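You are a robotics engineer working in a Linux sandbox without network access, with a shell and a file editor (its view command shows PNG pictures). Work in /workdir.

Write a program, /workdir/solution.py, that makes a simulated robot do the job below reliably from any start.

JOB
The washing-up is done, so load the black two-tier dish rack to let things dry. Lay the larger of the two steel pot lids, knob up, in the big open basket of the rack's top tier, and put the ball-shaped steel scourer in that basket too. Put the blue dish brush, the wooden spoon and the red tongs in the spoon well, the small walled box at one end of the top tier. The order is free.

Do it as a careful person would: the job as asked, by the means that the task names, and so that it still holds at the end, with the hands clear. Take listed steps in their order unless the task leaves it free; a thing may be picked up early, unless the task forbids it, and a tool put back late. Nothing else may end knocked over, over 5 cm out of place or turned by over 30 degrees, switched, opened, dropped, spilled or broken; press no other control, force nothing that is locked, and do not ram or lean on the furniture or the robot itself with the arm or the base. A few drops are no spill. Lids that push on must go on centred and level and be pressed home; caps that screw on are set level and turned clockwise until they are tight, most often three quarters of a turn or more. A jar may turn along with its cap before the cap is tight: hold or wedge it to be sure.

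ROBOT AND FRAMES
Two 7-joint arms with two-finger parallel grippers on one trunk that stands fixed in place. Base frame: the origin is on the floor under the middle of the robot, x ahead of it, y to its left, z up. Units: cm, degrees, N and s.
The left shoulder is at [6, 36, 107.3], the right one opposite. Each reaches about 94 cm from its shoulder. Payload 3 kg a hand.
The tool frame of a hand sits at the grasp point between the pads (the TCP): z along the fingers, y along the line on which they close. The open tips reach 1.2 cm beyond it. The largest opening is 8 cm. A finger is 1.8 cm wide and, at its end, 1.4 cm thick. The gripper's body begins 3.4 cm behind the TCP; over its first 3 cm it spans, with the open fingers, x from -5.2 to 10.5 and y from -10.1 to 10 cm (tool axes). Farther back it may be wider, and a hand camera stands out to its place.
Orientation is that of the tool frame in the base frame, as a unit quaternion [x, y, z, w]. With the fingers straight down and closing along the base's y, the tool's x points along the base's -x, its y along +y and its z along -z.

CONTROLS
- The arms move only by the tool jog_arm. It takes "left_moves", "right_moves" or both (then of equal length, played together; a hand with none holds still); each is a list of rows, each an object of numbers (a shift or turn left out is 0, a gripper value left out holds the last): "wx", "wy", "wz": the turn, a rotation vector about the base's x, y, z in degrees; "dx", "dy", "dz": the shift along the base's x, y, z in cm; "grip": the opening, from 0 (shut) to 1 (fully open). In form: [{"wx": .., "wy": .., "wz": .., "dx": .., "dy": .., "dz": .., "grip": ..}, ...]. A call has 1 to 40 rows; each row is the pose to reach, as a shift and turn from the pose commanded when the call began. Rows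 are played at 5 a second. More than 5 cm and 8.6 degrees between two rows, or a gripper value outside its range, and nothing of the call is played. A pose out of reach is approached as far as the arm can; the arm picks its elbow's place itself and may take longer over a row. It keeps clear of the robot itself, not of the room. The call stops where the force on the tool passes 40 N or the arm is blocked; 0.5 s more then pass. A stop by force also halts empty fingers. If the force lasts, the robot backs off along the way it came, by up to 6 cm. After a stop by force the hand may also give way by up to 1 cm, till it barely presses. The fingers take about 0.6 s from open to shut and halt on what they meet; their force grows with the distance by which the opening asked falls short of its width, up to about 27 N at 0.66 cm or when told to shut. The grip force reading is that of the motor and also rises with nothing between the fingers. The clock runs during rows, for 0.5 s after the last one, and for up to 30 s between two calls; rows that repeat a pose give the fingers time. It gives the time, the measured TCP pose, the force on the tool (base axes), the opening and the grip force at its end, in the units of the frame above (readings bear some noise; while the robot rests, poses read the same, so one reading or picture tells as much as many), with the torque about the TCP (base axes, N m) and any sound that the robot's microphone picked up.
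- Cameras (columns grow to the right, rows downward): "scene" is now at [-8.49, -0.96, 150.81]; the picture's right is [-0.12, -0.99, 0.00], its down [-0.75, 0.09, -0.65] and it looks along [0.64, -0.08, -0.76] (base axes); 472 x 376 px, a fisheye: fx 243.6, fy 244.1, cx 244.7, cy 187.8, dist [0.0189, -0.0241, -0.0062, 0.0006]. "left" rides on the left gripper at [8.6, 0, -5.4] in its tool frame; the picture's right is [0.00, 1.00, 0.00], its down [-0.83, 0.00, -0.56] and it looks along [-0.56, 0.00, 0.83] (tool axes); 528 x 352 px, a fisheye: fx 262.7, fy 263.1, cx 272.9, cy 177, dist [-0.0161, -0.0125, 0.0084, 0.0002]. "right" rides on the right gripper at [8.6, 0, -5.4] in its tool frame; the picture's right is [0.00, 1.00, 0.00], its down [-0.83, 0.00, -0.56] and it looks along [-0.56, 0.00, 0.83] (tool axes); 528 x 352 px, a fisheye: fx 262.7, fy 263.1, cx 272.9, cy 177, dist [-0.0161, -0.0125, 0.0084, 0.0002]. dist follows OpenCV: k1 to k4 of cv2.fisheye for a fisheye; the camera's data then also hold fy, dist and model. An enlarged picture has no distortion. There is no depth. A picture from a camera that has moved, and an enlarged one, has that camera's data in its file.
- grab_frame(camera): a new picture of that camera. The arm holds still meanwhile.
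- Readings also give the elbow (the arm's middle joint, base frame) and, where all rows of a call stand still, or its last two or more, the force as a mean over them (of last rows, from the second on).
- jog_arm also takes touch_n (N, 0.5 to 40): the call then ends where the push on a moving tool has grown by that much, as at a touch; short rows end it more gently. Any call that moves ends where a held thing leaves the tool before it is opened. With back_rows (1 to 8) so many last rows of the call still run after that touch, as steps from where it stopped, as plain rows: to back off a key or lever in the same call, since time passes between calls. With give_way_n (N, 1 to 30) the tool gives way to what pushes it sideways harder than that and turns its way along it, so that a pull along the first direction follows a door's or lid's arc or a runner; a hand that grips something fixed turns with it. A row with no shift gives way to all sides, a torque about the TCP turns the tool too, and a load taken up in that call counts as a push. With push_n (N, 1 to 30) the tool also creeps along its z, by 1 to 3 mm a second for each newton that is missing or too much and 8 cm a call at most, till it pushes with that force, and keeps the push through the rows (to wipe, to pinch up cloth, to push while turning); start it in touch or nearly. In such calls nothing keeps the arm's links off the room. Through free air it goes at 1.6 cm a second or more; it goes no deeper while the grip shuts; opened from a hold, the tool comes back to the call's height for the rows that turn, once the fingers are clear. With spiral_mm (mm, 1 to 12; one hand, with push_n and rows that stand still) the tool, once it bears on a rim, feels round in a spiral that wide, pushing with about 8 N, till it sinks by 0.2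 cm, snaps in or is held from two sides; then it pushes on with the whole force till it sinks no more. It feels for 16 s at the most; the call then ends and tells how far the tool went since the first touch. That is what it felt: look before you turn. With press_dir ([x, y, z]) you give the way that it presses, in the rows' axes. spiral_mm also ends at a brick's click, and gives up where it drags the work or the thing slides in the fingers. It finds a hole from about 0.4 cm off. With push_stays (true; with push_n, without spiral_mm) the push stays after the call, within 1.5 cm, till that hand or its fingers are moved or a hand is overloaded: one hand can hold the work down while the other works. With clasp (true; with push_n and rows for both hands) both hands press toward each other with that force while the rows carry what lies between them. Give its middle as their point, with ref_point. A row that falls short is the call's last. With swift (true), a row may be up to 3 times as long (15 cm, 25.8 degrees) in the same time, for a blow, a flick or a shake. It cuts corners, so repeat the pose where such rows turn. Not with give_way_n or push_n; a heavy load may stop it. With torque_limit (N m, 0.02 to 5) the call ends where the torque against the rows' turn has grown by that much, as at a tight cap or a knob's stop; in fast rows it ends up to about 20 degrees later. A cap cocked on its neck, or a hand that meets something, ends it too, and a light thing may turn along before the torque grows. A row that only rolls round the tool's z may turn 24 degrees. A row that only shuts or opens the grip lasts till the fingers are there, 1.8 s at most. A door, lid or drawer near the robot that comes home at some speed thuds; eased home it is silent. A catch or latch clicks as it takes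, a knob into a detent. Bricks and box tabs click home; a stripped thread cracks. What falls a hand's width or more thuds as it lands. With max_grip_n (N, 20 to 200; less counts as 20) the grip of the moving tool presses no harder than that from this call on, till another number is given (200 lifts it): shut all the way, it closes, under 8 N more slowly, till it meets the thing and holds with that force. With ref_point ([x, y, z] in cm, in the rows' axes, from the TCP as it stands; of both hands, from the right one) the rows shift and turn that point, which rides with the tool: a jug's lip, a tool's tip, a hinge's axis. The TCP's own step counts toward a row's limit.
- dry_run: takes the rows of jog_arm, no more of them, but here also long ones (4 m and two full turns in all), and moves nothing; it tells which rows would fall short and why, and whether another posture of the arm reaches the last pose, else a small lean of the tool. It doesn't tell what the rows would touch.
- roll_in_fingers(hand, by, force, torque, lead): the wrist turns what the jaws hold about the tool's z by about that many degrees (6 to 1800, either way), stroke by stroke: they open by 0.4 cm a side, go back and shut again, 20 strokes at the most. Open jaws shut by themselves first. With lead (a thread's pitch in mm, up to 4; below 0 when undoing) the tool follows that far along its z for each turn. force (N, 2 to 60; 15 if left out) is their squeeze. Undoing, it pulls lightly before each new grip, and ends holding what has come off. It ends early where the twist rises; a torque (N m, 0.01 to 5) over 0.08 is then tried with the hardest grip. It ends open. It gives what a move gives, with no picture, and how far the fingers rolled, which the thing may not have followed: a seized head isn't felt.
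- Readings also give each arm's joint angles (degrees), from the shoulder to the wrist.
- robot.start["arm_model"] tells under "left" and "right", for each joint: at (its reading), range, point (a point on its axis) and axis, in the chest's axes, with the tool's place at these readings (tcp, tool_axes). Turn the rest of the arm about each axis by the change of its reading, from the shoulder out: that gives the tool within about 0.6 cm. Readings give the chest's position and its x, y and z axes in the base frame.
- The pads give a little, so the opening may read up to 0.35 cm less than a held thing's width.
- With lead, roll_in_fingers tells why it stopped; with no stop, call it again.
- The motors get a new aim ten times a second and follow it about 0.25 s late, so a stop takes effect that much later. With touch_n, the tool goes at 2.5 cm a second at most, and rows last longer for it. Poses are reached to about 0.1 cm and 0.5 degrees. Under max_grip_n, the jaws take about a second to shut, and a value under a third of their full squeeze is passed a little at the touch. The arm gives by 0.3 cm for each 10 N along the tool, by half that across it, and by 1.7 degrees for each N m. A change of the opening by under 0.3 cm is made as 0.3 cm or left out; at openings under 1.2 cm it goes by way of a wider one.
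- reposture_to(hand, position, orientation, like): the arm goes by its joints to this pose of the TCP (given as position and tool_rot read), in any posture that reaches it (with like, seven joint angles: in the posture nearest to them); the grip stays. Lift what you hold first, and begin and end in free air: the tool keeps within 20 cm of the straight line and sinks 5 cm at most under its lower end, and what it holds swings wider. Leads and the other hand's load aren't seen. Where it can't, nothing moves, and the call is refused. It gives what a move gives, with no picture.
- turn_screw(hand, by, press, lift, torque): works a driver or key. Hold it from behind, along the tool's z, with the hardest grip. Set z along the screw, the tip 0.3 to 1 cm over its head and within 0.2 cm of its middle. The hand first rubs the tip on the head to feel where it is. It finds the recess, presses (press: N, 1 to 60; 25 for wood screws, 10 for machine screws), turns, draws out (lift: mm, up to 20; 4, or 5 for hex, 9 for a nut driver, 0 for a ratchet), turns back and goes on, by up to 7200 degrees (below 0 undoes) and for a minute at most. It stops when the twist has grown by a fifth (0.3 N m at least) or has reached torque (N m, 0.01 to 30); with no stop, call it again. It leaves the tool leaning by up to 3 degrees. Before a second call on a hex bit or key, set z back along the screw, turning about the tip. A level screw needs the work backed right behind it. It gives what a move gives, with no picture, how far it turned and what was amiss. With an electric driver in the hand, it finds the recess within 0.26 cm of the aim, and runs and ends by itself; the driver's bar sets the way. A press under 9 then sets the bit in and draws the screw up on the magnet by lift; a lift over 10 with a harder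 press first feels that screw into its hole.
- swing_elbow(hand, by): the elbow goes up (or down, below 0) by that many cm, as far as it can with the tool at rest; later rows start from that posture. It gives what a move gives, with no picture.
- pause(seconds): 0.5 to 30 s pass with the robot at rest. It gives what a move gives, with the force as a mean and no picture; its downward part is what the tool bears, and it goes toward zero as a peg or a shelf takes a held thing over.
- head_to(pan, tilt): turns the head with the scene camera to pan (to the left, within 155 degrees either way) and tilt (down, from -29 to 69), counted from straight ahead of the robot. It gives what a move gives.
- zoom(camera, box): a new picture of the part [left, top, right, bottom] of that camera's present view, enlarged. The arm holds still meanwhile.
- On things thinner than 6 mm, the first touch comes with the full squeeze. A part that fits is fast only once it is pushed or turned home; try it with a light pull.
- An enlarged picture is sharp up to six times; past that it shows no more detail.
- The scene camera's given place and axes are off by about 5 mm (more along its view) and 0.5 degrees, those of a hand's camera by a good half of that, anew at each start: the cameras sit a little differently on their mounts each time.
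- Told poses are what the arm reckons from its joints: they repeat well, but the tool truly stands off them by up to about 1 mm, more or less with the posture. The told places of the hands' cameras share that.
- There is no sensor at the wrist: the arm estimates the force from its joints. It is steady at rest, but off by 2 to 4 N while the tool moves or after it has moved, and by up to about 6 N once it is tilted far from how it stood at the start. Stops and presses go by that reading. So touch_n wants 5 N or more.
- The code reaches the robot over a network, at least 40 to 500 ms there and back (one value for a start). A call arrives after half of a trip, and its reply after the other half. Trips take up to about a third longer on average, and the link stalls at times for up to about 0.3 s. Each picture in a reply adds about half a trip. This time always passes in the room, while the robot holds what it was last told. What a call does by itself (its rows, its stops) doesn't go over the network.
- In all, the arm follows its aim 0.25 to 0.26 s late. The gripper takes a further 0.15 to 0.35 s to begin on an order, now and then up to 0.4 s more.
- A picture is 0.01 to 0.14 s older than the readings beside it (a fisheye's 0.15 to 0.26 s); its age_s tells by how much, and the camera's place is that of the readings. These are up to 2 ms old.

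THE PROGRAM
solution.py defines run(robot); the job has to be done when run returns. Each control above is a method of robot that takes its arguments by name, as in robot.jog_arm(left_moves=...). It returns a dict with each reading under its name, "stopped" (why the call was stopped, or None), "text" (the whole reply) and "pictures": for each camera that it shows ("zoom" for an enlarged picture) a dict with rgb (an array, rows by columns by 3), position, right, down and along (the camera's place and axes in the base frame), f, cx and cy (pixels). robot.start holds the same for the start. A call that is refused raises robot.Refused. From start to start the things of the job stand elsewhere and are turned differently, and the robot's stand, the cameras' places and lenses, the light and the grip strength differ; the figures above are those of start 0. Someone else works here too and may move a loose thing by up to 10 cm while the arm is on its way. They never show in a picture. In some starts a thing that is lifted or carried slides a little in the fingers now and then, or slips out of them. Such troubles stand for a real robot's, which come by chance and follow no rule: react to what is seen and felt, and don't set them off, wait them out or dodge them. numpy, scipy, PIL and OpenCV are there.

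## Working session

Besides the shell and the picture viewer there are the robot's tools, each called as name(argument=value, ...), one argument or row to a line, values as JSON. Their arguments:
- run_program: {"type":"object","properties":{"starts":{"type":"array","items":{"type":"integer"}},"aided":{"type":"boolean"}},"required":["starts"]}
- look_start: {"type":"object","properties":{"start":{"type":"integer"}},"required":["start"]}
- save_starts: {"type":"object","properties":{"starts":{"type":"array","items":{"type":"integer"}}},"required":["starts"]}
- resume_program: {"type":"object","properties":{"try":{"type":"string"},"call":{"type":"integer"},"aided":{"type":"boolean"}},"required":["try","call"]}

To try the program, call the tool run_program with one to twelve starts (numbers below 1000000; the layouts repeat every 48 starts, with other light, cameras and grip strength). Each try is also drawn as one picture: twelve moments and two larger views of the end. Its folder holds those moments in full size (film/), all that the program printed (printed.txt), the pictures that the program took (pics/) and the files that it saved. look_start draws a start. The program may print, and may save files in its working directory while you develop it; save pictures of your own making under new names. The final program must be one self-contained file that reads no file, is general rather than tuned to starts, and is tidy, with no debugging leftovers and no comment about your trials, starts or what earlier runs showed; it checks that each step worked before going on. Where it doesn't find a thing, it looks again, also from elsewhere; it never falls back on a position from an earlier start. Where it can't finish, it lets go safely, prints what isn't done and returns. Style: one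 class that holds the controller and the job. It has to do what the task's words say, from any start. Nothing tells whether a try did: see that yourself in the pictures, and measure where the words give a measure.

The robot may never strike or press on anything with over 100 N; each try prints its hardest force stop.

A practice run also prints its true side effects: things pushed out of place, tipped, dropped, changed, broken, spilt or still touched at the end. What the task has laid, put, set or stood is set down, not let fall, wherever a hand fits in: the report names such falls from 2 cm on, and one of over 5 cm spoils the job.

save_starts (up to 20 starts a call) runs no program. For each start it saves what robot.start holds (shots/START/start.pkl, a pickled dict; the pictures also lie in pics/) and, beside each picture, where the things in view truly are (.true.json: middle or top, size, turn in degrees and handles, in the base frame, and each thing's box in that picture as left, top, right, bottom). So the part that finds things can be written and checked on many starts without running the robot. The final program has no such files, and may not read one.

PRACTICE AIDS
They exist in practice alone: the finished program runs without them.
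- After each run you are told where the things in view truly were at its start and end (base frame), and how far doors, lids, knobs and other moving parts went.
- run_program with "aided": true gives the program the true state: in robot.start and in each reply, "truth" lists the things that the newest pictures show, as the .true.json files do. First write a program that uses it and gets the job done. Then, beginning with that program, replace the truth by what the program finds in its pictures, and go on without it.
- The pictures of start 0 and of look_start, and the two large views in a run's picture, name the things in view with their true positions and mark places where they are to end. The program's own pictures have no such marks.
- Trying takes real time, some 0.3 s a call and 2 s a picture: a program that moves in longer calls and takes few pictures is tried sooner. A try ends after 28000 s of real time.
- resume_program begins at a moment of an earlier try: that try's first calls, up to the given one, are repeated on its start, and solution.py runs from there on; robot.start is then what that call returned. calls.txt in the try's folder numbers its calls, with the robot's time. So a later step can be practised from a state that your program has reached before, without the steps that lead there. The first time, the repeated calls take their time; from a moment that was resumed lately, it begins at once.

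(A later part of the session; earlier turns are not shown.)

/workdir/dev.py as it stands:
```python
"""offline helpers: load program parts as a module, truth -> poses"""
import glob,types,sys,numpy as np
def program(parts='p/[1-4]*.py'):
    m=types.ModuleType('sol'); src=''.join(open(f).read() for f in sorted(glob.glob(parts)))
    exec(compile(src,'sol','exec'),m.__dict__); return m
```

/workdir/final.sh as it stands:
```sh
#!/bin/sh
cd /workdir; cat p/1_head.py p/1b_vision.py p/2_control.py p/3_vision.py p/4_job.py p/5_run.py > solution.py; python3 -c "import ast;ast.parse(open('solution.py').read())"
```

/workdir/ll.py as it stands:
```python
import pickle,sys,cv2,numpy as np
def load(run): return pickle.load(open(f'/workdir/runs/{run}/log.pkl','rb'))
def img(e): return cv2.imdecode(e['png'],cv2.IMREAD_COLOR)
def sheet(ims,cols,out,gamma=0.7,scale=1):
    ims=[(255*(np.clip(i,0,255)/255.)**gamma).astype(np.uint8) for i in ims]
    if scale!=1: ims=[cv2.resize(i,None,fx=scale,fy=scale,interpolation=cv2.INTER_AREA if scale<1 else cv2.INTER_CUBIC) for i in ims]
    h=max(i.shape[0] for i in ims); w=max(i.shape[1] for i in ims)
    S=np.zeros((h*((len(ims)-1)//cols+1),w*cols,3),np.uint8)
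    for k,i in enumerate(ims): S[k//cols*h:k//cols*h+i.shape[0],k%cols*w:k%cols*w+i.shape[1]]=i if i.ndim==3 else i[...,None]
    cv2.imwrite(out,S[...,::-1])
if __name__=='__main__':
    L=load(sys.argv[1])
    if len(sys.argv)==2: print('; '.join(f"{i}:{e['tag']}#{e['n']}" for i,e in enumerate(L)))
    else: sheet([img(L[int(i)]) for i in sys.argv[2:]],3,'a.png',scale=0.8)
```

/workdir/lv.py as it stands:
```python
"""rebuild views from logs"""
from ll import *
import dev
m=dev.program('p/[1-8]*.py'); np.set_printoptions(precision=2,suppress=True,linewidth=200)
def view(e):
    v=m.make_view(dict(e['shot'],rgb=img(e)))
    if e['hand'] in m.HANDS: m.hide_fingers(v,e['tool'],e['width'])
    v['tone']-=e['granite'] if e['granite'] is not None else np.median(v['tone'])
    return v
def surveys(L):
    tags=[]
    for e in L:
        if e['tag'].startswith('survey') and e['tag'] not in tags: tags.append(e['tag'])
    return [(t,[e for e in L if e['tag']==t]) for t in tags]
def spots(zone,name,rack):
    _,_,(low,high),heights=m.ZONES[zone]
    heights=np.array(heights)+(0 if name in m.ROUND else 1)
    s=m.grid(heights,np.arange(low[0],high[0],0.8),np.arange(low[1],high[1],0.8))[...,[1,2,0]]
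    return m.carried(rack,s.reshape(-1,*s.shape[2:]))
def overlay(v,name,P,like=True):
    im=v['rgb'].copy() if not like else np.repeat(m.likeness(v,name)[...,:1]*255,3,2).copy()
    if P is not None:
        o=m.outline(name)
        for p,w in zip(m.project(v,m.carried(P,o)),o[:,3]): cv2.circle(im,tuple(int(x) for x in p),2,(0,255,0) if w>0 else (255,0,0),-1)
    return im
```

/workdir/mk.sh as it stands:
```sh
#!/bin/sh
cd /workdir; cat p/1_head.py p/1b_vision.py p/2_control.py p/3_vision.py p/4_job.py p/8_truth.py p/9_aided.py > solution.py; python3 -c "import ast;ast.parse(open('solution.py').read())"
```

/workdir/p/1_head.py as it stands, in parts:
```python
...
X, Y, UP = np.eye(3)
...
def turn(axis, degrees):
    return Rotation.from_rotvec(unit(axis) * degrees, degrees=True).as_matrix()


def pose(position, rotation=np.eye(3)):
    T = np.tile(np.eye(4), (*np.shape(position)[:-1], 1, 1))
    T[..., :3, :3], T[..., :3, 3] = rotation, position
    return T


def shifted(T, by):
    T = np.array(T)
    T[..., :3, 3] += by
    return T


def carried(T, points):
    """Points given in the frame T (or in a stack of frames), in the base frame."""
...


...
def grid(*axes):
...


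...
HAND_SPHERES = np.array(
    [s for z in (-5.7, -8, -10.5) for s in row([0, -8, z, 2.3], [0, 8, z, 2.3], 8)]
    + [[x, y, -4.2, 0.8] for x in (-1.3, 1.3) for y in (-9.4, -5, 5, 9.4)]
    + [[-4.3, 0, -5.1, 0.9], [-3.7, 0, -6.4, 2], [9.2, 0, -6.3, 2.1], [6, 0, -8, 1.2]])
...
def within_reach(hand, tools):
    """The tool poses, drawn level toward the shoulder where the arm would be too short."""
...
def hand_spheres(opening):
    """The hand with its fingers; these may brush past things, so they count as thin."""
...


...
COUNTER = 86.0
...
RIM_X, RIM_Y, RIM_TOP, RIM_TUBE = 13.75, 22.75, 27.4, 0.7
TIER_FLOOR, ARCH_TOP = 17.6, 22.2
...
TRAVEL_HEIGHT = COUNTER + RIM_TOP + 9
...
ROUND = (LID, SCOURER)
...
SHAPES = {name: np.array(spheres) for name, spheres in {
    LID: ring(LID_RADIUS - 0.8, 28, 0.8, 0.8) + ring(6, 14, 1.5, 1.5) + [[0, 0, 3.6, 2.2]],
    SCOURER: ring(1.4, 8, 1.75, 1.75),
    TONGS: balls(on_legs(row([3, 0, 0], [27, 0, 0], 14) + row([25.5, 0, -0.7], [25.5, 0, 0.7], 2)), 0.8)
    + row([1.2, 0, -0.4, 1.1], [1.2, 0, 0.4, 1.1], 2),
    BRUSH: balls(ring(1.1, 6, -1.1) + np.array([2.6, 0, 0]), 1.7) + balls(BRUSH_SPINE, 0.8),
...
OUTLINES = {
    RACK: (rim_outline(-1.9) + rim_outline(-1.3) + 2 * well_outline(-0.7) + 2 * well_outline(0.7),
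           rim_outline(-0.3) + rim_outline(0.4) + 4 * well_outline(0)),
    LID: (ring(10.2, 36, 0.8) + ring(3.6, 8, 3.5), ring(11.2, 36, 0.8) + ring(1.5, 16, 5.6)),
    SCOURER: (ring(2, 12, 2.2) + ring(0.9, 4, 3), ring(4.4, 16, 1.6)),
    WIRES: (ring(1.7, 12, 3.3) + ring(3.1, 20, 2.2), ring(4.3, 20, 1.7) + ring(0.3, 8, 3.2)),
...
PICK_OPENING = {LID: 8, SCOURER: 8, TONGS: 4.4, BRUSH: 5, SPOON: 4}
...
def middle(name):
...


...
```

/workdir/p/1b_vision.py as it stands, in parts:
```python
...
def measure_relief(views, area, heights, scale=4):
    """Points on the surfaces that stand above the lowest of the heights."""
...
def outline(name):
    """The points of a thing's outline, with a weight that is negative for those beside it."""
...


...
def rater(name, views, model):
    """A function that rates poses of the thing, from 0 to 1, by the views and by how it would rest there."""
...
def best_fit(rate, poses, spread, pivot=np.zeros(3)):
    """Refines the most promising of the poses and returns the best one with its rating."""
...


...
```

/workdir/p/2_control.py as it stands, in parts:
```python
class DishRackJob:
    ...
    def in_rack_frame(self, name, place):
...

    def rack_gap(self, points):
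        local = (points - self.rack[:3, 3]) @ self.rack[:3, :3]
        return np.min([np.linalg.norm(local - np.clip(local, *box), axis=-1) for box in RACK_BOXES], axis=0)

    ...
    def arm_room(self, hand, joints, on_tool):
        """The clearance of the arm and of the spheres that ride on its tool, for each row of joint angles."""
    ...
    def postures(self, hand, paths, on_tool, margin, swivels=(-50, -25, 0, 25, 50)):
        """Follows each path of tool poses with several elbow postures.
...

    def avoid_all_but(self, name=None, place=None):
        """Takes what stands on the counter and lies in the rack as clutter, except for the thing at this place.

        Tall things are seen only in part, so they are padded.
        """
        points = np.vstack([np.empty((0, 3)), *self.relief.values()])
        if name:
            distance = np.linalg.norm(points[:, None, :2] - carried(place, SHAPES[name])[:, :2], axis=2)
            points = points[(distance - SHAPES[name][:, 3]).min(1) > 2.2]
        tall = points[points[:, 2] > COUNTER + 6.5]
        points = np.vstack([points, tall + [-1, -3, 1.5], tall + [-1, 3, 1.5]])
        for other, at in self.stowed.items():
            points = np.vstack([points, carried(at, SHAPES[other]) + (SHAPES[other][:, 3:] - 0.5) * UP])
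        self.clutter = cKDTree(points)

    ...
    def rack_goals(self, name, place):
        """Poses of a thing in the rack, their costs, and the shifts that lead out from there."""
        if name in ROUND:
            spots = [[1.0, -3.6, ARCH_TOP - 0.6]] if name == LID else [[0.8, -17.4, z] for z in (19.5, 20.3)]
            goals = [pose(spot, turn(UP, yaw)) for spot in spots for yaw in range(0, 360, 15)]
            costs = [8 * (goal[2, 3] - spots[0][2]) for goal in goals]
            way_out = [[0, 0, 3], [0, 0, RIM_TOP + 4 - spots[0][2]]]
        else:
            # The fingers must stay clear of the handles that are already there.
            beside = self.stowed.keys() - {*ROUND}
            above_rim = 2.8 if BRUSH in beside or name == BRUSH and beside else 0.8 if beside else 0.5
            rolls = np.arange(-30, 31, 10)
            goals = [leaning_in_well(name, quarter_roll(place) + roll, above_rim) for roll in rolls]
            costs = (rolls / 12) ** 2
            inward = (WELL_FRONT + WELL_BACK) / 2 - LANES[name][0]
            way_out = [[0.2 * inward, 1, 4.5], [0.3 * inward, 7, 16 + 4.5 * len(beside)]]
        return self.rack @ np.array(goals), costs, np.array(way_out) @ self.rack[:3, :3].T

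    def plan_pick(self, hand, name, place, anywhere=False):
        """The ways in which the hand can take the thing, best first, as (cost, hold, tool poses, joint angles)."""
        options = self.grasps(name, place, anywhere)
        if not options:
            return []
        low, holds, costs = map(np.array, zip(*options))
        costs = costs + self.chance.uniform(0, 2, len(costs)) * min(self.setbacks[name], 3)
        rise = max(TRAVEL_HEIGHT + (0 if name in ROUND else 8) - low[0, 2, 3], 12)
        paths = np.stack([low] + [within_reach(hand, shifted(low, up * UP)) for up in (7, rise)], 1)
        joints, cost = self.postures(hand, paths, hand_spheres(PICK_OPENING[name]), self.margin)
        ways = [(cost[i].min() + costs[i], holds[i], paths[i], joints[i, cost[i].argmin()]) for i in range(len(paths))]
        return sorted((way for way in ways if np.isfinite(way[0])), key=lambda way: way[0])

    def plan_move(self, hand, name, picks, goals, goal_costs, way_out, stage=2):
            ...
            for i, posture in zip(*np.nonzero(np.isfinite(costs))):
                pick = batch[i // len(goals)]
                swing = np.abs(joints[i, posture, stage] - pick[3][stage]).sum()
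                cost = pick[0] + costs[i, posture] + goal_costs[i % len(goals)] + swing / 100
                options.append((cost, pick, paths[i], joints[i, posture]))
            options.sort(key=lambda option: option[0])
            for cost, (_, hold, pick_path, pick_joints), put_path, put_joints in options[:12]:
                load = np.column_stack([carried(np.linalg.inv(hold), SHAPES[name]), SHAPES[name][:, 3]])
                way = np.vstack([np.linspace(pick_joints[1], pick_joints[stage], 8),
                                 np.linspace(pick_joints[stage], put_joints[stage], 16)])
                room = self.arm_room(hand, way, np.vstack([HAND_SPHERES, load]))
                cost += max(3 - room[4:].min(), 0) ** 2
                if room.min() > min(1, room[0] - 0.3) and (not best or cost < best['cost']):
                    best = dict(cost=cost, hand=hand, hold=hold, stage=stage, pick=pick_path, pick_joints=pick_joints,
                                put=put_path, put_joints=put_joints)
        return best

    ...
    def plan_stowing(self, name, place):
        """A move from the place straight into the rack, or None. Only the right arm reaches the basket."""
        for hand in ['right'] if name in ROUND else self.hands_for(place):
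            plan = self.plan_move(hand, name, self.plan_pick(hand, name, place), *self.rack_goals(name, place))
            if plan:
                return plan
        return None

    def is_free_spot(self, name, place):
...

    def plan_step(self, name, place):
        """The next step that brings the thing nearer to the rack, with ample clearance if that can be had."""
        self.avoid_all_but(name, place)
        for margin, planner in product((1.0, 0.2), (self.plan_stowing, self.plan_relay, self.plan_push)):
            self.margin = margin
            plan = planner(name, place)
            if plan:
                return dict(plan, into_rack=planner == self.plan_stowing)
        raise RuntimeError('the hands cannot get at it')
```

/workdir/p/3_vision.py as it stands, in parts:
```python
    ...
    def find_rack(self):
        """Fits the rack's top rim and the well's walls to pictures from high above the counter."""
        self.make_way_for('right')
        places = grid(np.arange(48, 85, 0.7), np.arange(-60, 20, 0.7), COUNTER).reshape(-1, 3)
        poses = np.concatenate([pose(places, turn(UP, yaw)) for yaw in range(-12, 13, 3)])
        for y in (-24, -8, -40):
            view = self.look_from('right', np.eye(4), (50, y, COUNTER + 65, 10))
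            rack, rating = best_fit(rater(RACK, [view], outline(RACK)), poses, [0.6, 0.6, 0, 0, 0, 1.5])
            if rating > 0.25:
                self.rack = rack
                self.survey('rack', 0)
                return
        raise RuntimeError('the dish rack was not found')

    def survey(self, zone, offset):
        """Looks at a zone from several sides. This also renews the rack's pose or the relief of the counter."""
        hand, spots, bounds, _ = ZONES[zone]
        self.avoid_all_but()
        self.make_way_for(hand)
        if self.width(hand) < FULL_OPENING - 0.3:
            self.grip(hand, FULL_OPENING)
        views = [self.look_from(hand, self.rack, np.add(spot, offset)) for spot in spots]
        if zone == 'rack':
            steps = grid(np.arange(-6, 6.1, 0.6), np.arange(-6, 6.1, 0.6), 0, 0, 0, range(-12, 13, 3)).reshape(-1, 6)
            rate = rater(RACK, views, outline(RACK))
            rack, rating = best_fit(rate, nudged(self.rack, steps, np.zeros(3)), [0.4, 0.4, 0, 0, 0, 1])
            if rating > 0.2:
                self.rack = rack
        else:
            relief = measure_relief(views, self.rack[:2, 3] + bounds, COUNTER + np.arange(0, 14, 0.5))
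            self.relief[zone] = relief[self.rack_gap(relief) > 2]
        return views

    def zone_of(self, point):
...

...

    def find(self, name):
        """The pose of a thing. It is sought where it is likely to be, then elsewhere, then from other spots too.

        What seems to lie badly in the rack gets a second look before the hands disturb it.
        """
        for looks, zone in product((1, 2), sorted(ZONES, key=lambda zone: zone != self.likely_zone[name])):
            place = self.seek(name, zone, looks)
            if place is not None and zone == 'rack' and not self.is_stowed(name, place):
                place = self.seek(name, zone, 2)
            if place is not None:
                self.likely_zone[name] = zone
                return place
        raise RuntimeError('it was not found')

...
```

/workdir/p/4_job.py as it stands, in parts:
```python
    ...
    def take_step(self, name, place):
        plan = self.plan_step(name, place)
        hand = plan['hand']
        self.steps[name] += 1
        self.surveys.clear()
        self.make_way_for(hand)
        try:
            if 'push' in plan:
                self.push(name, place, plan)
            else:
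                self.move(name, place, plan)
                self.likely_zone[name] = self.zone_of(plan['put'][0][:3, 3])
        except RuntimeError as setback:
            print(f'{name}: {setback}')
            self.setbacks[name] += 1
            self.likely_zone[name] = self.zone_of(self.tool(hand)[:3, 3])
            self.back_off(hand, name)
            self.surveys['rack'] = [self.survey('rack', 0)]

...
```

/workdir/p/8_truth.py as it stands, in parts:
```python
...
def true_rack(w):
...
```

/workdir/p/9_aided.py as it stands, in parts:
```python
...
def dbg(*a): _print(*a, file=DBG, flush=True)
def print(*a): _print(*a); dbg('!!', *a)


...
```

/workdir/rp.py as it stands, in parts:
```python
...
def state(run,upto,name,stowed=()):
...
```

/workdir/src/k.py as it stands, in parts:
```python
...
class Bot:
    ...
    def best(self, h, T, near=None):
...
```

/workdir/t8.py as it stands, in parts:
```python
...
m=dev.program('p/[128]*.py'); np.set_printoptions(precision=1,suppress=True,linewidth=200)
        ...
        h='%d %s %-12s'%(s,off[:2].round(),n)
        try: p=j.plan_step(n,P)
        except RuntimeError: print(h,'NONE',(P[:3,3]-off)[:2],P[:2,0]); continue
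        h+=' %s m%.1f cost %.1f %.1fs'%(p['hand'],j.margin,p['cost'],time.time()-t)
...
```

View /workdir/a.png

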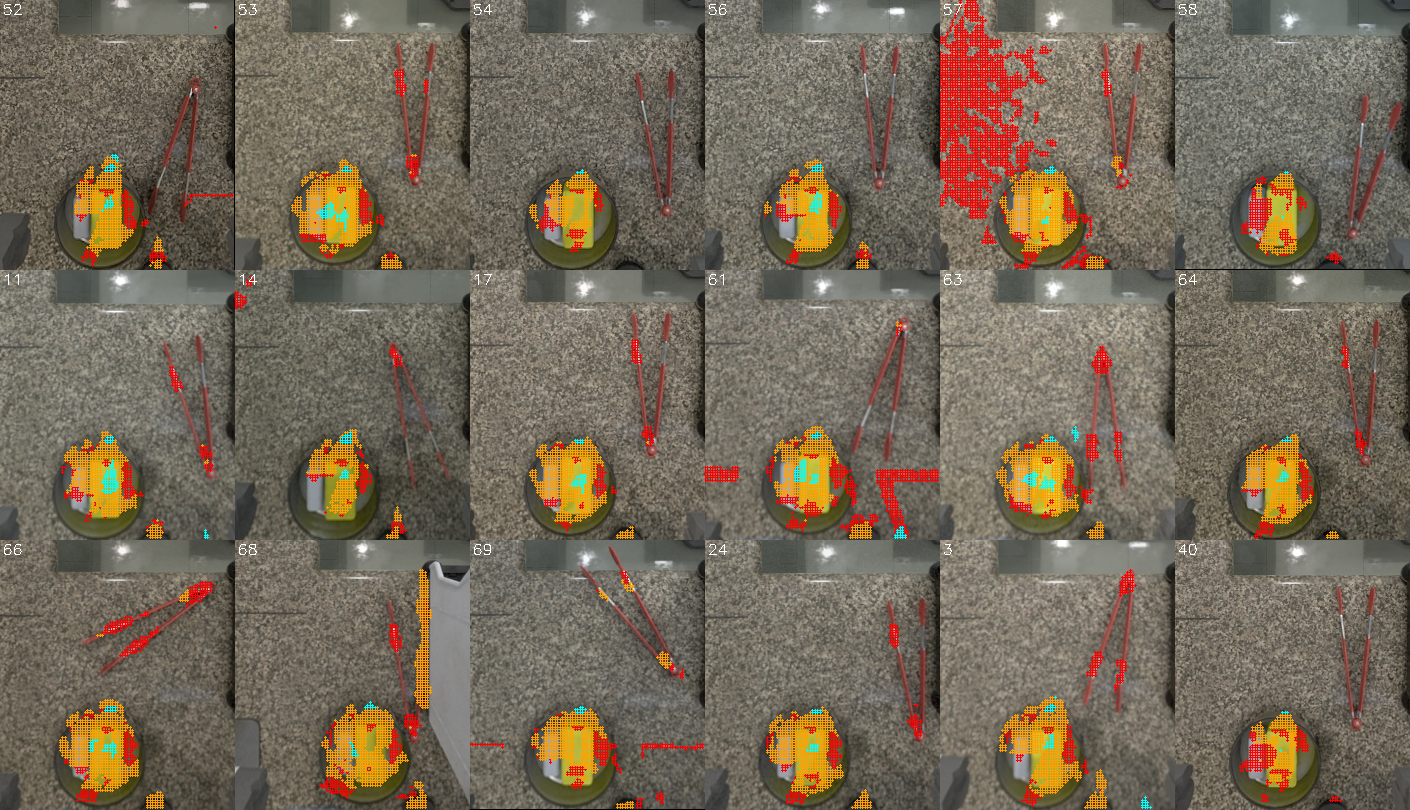

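View /workdir/b.png

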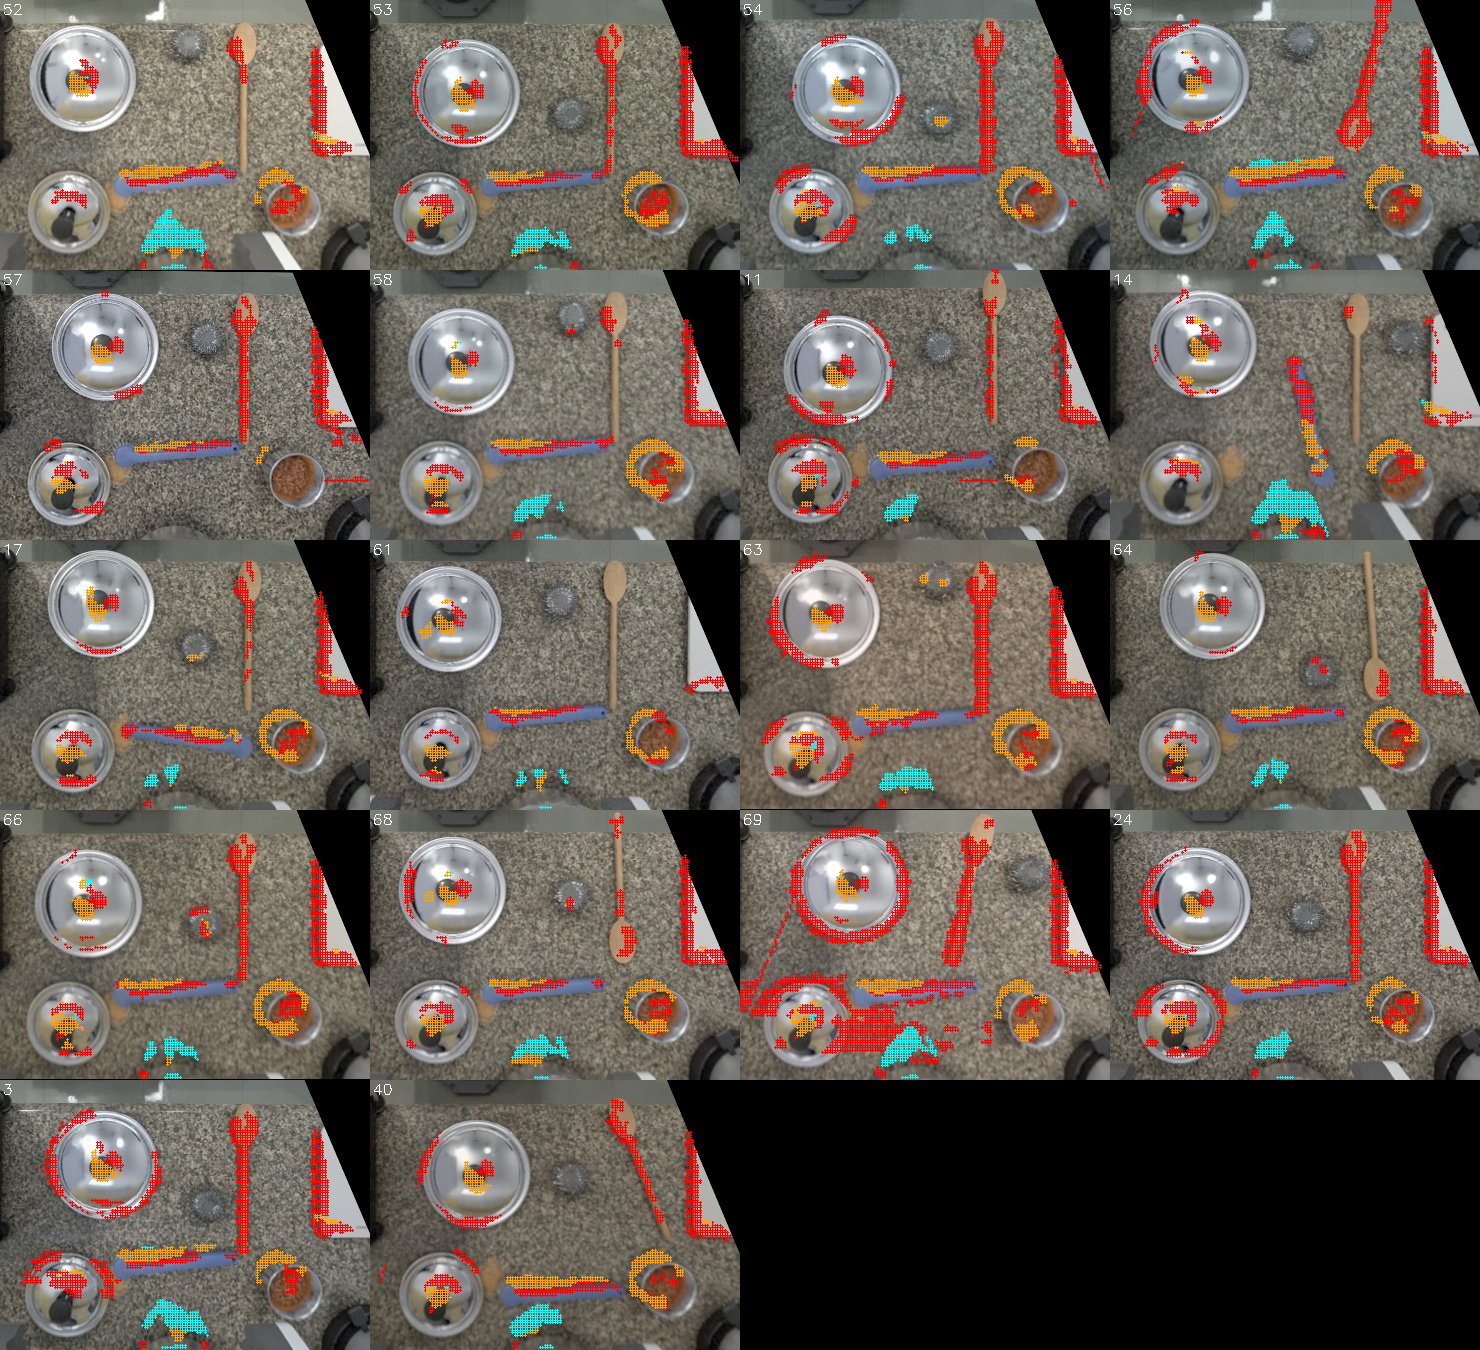

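```bash
cd /workdir; cat > ed.py <<'E'
def edit(f,pairs):
    s=open(f).read()
    for a,b in pairs:
        assert s.count(a)==1,(f,a,s.count(a))
        s=s.replace(a,b)
    open(f,'w').write(s)
E
python3 - <<'E'
from ed import edit
edit('p/2_control.py',[
('''    def avoid_all_but(self, name=None, place=None):
        """Takes what stands on the counter and lies in the rack as clutter, except for the thing at this place.

        Tall things are seen only in part, so they are padded.
        """
''','''    def avoid_all_but(self, name=None, place=None, generous=True):
        """Takes what stands on the counter and lies in the rack as clutter, except for the thing at this place.

        If generous, tall things, which are seen only in part, are padded; if not, the flattest ones are left out.
        """
'''),
('''        tall = points[points[:, 2] > COUNTER + 6.5]
        points = np.vstack([points, tall + [-1, -3, 1.5], tall + [-1, 3, 1.5]])
''','''        if generous:
            tall = points[points[:, 2] > COUNTER + 6.5]
            points = np.vstack([points, tall + [-1, -3, 1.5], tall + [-1, 3, 1.5]])
        else:
            points = points[points[:, 2] > COUNTER + 1.2]
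'''),
("spots = [[1.0, -3.6, ARCH_TOP - 0.6]] if","spots = [[0.2, -3.8, ARCH_TOP - 0.6]] if"),
("[0, 0, RIM_TOP + 4 - spots[0][2]]]","[0, 0, RIM_TOP + 9 - spots[0][2]]]"),
('''        rise = max(TRAVEL_HEIGHT + (0 if name in ROUND else 8) - low[0, 2, 3], 12)
        paths = np.stack([low] + [within_reach(hand, shifted(low, up * UP)) for up in (7, rise)], 1)
        joints, cost = self.postures(hand, paths, hand_spheres(PICK_OPENING[name]), self.margin)
''','''        rise = max(TRAVEL_HEIGHT + (4 if name in ROUND else 8) - low[0, 2, 3], 12)
        away = self.away_from_rack(name, place)
        paths = np.stack([low] + [within_reach(hand, shifted(low, away + up * UP)) for up in (7, rise)], 1)
        joints, cost = self.postures(hand, paths, hand_spheres(PICK_OPENING[name]), self.margin)
        body, radii = carried(place, SHAPES[name]), SHAPES[name][:, 3]
        lifts = np.linspace(paths[:, 1] - low, paths[:, 2] - low, 12)[..., None, :3, 3]
        gaps = (self.rack_gap(body + lifts) - radii).min((0, 2))
        too_near = gaps < min(1.5, (self.rack_gap(body) - radii).min())
        costs = costs + np.where(too_near, np.inf, np.maximum(4 - gaps, 0) ** 2)
'''),
('''    def plan_pick(self, hand''','''    def away_from_rack(self, name, place):
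        """The shift that takes a thing on the counter clear of the rack's end."""
        gap = (self.rack_gap(carried(place, SHAPES[name])) - SHAPES[name][:, 3]).min()
        _, y, z = self.in_rack_frame(name, place)
        return self.rack[:3, 1] * np.sign(y) * np.clip(4 - gap, 0, 3) * (z < 14)

    def plan_pick(self, hand'''),
('''                way = np.vstack([np.linspace(pick_joints[1], pick_joints[stage], 8),
                                 np.linspace(pick_joints[stage], put_joints[stage], 16)])
                room = self.arm_room(hand, way, np.vstack([HAND_SPHERES, load]))
                cost += max(3 - room[4:].min(), 0) ** 2
                if room.min() > min(1, room[0] - 0.3) and (not best or cost < best['cost']):
''','''                way = np.linspace(pick_joints[stage], put_joints[stage], 20)
                room = self.arm_room(hand, way, np.vstack([HAND_SPHERES, load])).min()
                cost += max(3 - room, 0) ** 2
                if room > self.margin and (not best or cost < best['cost']):
'''),
('''    def plan_step(self, name, place):
        """The next step that brings the thing nearer to the rack, with ample clearance if that can be had."""
        self.avoid_all_but(name, place)
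''','''    def plan_step(self, name, place, generous=True):
        """The next step that brings the thing nearer to the rack, with ample clearance if that can be had, or None."""
        self.avoid_all_but(name, place, generous)
'''),
("""        raise RuntimeError('the hands cannot get at it')
""","""        return None
"""),
])
edit('p/3_vision.py',[
("""            relief = measure_relief(views, self.rack[:2, 3] + bounds, COUNTER + np.arange(0, 14, 0.5))
""","""            relief = measure_relief(sum(self.surveys[zone], views), self.rack[:2, 3] + bounds,
                                    COUNTER + np.arange(0, 14, 0.5))
"""),
("""    def find(self, name):""","""    def find(self, name, least_looks=1):"""),
("product((1, 2), sorted(","product(range(least_looks, 3), sorted("),
])
edit('p/4_job.py',[
("""        plan = self.plan_step(name, place)
        hand = plan['hand']
""","""        plan = self.plan_step(name, place)
        if not plan:
            place = self.find(name, least_looks=2)
            plan = self.plan_step(name, place) or self.plan_step(name, place, generous=False)
        if not plan:
            raise RuntimeError('the hands cannot get at it')
        hand = plan['hand']
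"""),
])
edit('p/9_aided.py',[
("""    def find(self, name):
        try: place = super().find(name)""","""    def find(self, name, least_looks=1):
        try: place = super().find(name, least_looks)"""),
("""    def plan_step(self, name, place):
        t0 = time.time(); plan = super().plan_step(name, place)
""","""    def plan_step(self, name, place, generous=True):
        t0 = time.time(); plan = super().plan_step(name, place, generous)
        if not plan: dbg('!! no plan', generous); return plan
"""),
])
edit('t8.py',[("""        try: p=j.plan_step(n,P)
        except RuntimeError: print""","""        p=j.plan_step(n,P)
        if not p: print""")])
E
python3 - <<'E'
import sys; sys.argv=['x']
from rp import *
j,P,V=state('020_start63',132,m.TONGS,m.THINGS[:3])
for g in (True,False):
    p=j.plan_step(m.TONGS,P,g); print(g,p and (p['cost'],j.margin,p.get('hold',np.eye(4))[:3,3],p.get('put',p.get('push'))[0][:3,3]))
j,P,V=state('020_start68',50,m.LID)
p=j.plan_step(m.LID,P); print(p['hand'],p['cost'],p['into_rack'],p['stage'],p['pick'][:,:3,3],p['put'][:,:3,3])
E
for n in lid scourer brush tongs spoon; do (python3 t8.py $n $(seq 0 23) > a.txt &  python3 t8.py $n $(seq 24 47) > b.txt; wait); cat a.txt b.txt > t8_$n.txt; echo $n; grep -c DIRECT t8_$n.txt; [ $n = scourer ] && grep -c RELAY t8_$n.txt; grep -v DIRECT t8_$n.txt | grep -v "scourer.*RELAY" | cut -c1-110; grep DIRECT t8_$n.txt | sed 's/.*cost \([0-9.]*\).*/\1/' | tr '\n' ' '; echo; done
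```

```text
True (np.float64(18.22191355059326), 0.2, array([ 6.  ,  0.  , -0.44]), array([ 52.32, -65.75,  87.94]))
False (np.float64(19.04327530986363), 0.2, array([11.78,  1.63, -0.49]), array([ 58.06, -67.51,  87.99]))
right 16.70656966043922 True 2 [[ 66.65   9.85  91.  ]
 [ 66.67  12.85  98.  ]
 [ 62.51   8.91 126.4 ]] [[ 63.84 -28.22 112.6 ]
 [ 63.84 -28.22 115.6 ]
 [ 63.84 -28.22 127.4 ]]
lid
48
3.3 1.3 1.1 3.2 5.6 3.5 2.5 5.7 10.8 1.1 3.7 2.2 1.1 4.6 2.8 3.5 1.1 1.1 2.5 1.1 4.0 1.1 1.4 1.1 3.5 1.3 3.8 2.5 3.2 2.5 3.9 3.7 3.2 3.7 1.1 2.4 3.6 4.2 3.4 2.5 1.1 3.7 1.1 3.2 8.1 3.5 5.8 2.5 
scourer
7
41
9.6 9.6 9.6 9.4 9.0 9.0 9.4 
brush
45
12 [-0. -5.] dish brush   left m1.0 cost 13.0 1.9s PUSH [88.3 22.5] [80.9 22.5] [ 0.5 -0.2 -0.9] 1.6
17 [-0.  0.] dish brush   left m1.0 cost 10.7 1.8s PUSH [87.1 20.8] [79.7 21.6] [ 0.2 -0.2 -1. ] 1.6
40 [ 0. -5.] dish brush   left m1.0 cost 17.6 1.7s PUSH [90.7 44.9] [76.8 43.3] [ 0.5  0.2 -0.9] 1.2
7.3 10.6 7.3 10.0 10.0 7.6 7.6 9.7 7.2 7.6 7.6 12.7 7.3 8.2 7.3 10.6 10.6 7.3 7.3 7.6 7.3 7.6 10.3 7.6 7.3 7.6 10.0 16.7 7.2 7.3 5.7 7.3 10.6 7.6 7.3 9.7 9.7 7.6 7.6 10.6 13.7 7.6 7.6 7.3 7.3 
tongs
39
7 [5. 0.] tongs        right m1.0 cost 8.0 4.0s RELAY1 room 1.5 2.5 hold [11.9 -1.7  0.3] z [ 0.   0.2 -1. ] [
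14 [ 5. -5.] tongs        right m0.2 cost 23.3 5.9s RELAY1 room 0.3 1.8 hold [5.8 0.  0.6] z [ 0.2  0.2 -0.9] 
19 [0. 0.] tongs        right m1.0 cost 16.6 2.2s PUSH [ 57.9 -53.8] [ 57.8 -58.1] [-0.1  0.7 -0.7] 1.5
23 [-0.  0.] tongs        right m0.2 cost 24.6 4.3s PUSH [ 53.6 -52.8] [ 56.6 -63. ] [-0.   0.7 -0.7] 0.4
24 [ 0. -5.] tongs        right m0.2 cost 24.8 4.4s PUSH [ 59.1 -52.8] [ 60.1 -57.6] [ 0.1  0.7 -0.7] 0.5
30 [5. 5.] tongs        right m1.0 cost 12.9 4.0s RELAY1 room 1.7 2.5 hold [11.7 -1.6  0.9] z [ 0.3  0.3 -0.9]
33 [0. 0.] tongs        right m1.0 cost 15.4 2.4s PUSH [ 62.4 -54.4] [ 62.5 -58.7] [-0.1  0.5 -0.9] 1.5
3.2 15.5 8.3 3.7 9.0 10.8 8.8 9.0 12.4 9.2 6.0 9.7 12.1 9.0 3.5 8.8 4.1 14.5 10.3 10.8 11.9 8.3 9.0 9.0 9.0 3.1 3.5 15.1 11.8 7.5 3.4 9.2 3.5 7.8 6.0 9.8 9.2 8.9 2.4 
spoon
48
4.4 5.2 4.4 5.1 5.1 4.5 4.5 5.0 3.7 4.5 4.5 4.8 5.2 4.4 7.1 4.4 4.9 4.5 5.2 4.4 4.2 4.5 4.4 4.5 5.1 4.5 4.4 4.5 5.1 4.3 4.6 4.4 4.4 4.4 5.2 4.5 4.4 5.3 5.0 4.5 5.5 4.5 5.2 7.1 4.5 4.1 4.4 6.5 
```

```bash
cd /workdir; python3 - <<'E'
from ed import edit
edit('p/2_control.py',[
("""        too_near = gaps < min(1.5, (self.rack_gap(body) - radii).min())
        costs""","""        too_near = (gaps < 1.5) & (not anywhere and not self.is_in_rack(name, place))
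        costs"""),
("""        _, y, z = self.in_rack_frame(name, place)
        return self.rack[:3, 1] * np.sign(y) * np.clip(4 - gap, 0, 3) * (z < 14)
""","""        side = 0 if self.is_in_rack(name, place) else np.sign(self.in_rack_frame(name, place)[1])
        return self.rack[:3, 1] * side * np.clip(4 - gap, 0, 3)
"""),
("""    def rack_gap(self, points):""","""    def is_in_rack(self, name, place):
        return self.zone_of(carried(place, middle(name))) == 'rack'

    def rack_gap(self, points):"""),
])
E
cat > v24.py <<'E'
from lv import *
import os
ro,wo=m.rim_outline,m.well_outline
A=m.OUTLINES[m.RACK]
TT={'old':(ro(-1.9)+wo(-0.7)+wo(0.7),ro(-0.8)+wo(0)*2+ro(0.8)[::3]),'a':A,'e':(ro(-1.9)+ro(-1.4)+(wo(-0.7)+wo(0.7))*2, ro(-0.6)+ro(0.2)+wo(0)*4),'f':(ro(-1.9)+ro(-1.3)+(wo(-0.6)+wo(0.6))*4, ro(-0.5)+ro(0.3)+wo(0)*8)}
for d in sys.argv[1:]:
    run=os.path.basename(d); L=load(run); e=L[0]; V=[view(e)]
    T=m.true_rack([x for x in L if 'dish rack spoon well' in x['truth']][0]['truth']['dish rack spoon well'])
    places=m.grid(np.arange(48,85,0.7),np.arange(-60,20,0.7),m.COUNTER).reshape(-1,3)
    poses=np.concatenate([m.pose(places,m.turn(m.UP,yaw)) for yaw in range(-12,13,3)]); out=[]
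    for k,o in TT.items():
        m.OUTLINES[m.RACK]=o
        rate=m.rater(m.RACK,V,m.outline(m.RACK)); P,r=m.best_fit(rate,poses[np.linalg.norm(poses[:,:2,3]-T[:2,3],axis=1)<4],[0.6,0.6,0,0,0,1.5])
        far=poses[np.linalg.norm(poses[:,:2,3]-T[:2,3],axis=1)>6]; F,f=m.best_fit(rate,far,[0.2,0.2,0,0,0,1.5])
        out.append('%s %.2f %.2f %s'%(k,r,f,(F-T)[:2,3].round().astype(int)))
    print(run,*out,sep=' | ',flush=True)
E
(python3 v24.py runs/020_start5[2-6] runs/017_start14 > a.txt & python3 v24.py runs/020_start6[1-4] runs/017_start[34]*  > b.txt; wait); cat a.txt b.txt
```

```text
020_start52 | old 0.39 0.31 [-7  0] | a 0.35 0.31 [-6  0] | e 0.36 0.29 [-7  0] | f 0.32 0.27 [-6  0]
020_start53 | old 0.40 0.30 [-5  1] | a 0.44 0.35 [-5  1] | e 0.42 0.32 [-5  1] | f 0.37 0.29 [-5  1]
020_start54 | old 0.37 0.31 [-5  0] | a 0.45 0.33 [-5  0] | e 0.44 0.31 [-5  0] | f 0.40 0.27 [-5  0]
020_start56 | old 0.38 0.29 [-6  0] | a 0.37 0.30 [-6  0] | e 0.37 0.28 [-6  0] | f 0.33 0.25 [-6  0]
017_start14 | old 0.34 0.29 [-7  0] | a 0.34 0.29 [-6  0] | e 0.35 0.28 [-6  0] | f 0.31 0.25 [-6  0]
020_start61 | old 0.36 0.21 [  0 -14] | a 0.41 0.30 [-5  0] | e 0.39 0.28 [-5  0] | f 0.35 0.25 [-5  0]
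020_start63 | old 0.38 0.29 [-5  0] | a 0.41 0.27 [-6  0] | e 0.40 0.26 [-6  0] | f 0.35 0.23 [-6  0]
020_start64 | old 0.31 0.18 [ 1 10] | a 0.41 0.29 [-5  0] | e 0.38 0.21 [ 1 10] | f 0.34 0.18 [ 1 10]
017_start3 | old 0.39 0.32 [-7  0] | a 0.34 0.28 [-6  0] | e 0.35 0.28 [-7  0] | f 0.29 0.24 [-6  0]
017_start40 | old 0.42 0.31 [-6  0] | a 0.37 0.25 [-6  0] | e 0.38 0.27 [-5  0] | f 0.33 0.21 [-6  0]
```

```bash
cd /workdir; python3 - <<'E'
from ed import edit
edit('p/3_vision.py',[("steps = grid(np.arange(-6, 6.1, 0.6), np.arange(-6, 6.1, 0.6), 0, 0, 0, range(-12, 13, 3)).reshape(-1, 6)","steps = grid(np.arange(-7.8, 8, 0.6), np.arange(-6, 6.1, 0.6), 0, 0, 0, range(-9, 10, 3)).reshape(-1, 6)"),
("            if rating > 0.2:\n                self.rack = rack","            if rating > 0.25:\n                self.rack = rack")])
E
./mk.sh; python3 - <<'E'
import sys; sys.argv=['x']
from rp import *
j,P,V=state('020_start68',50,m.LID)
p=j.plan_step(m.LID,P); print(p['hand'],p['cost'],p['into_rack'],p['stage'],p['pick'][:,:3,3],p['put'][:,:3,3])
E
```

```text
left 1.4467029289512634 False 1 [[ 66.65   9.85  91.  ]
 [ 66.67  12.85  98.  ]
 [ 66.67  12.85 126.4 ]] [[ 62.99  18.59  91.  ]
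 [ 62.99  18.59  98.  ]
 [ 62.99  18.59 127.4 ]]
```

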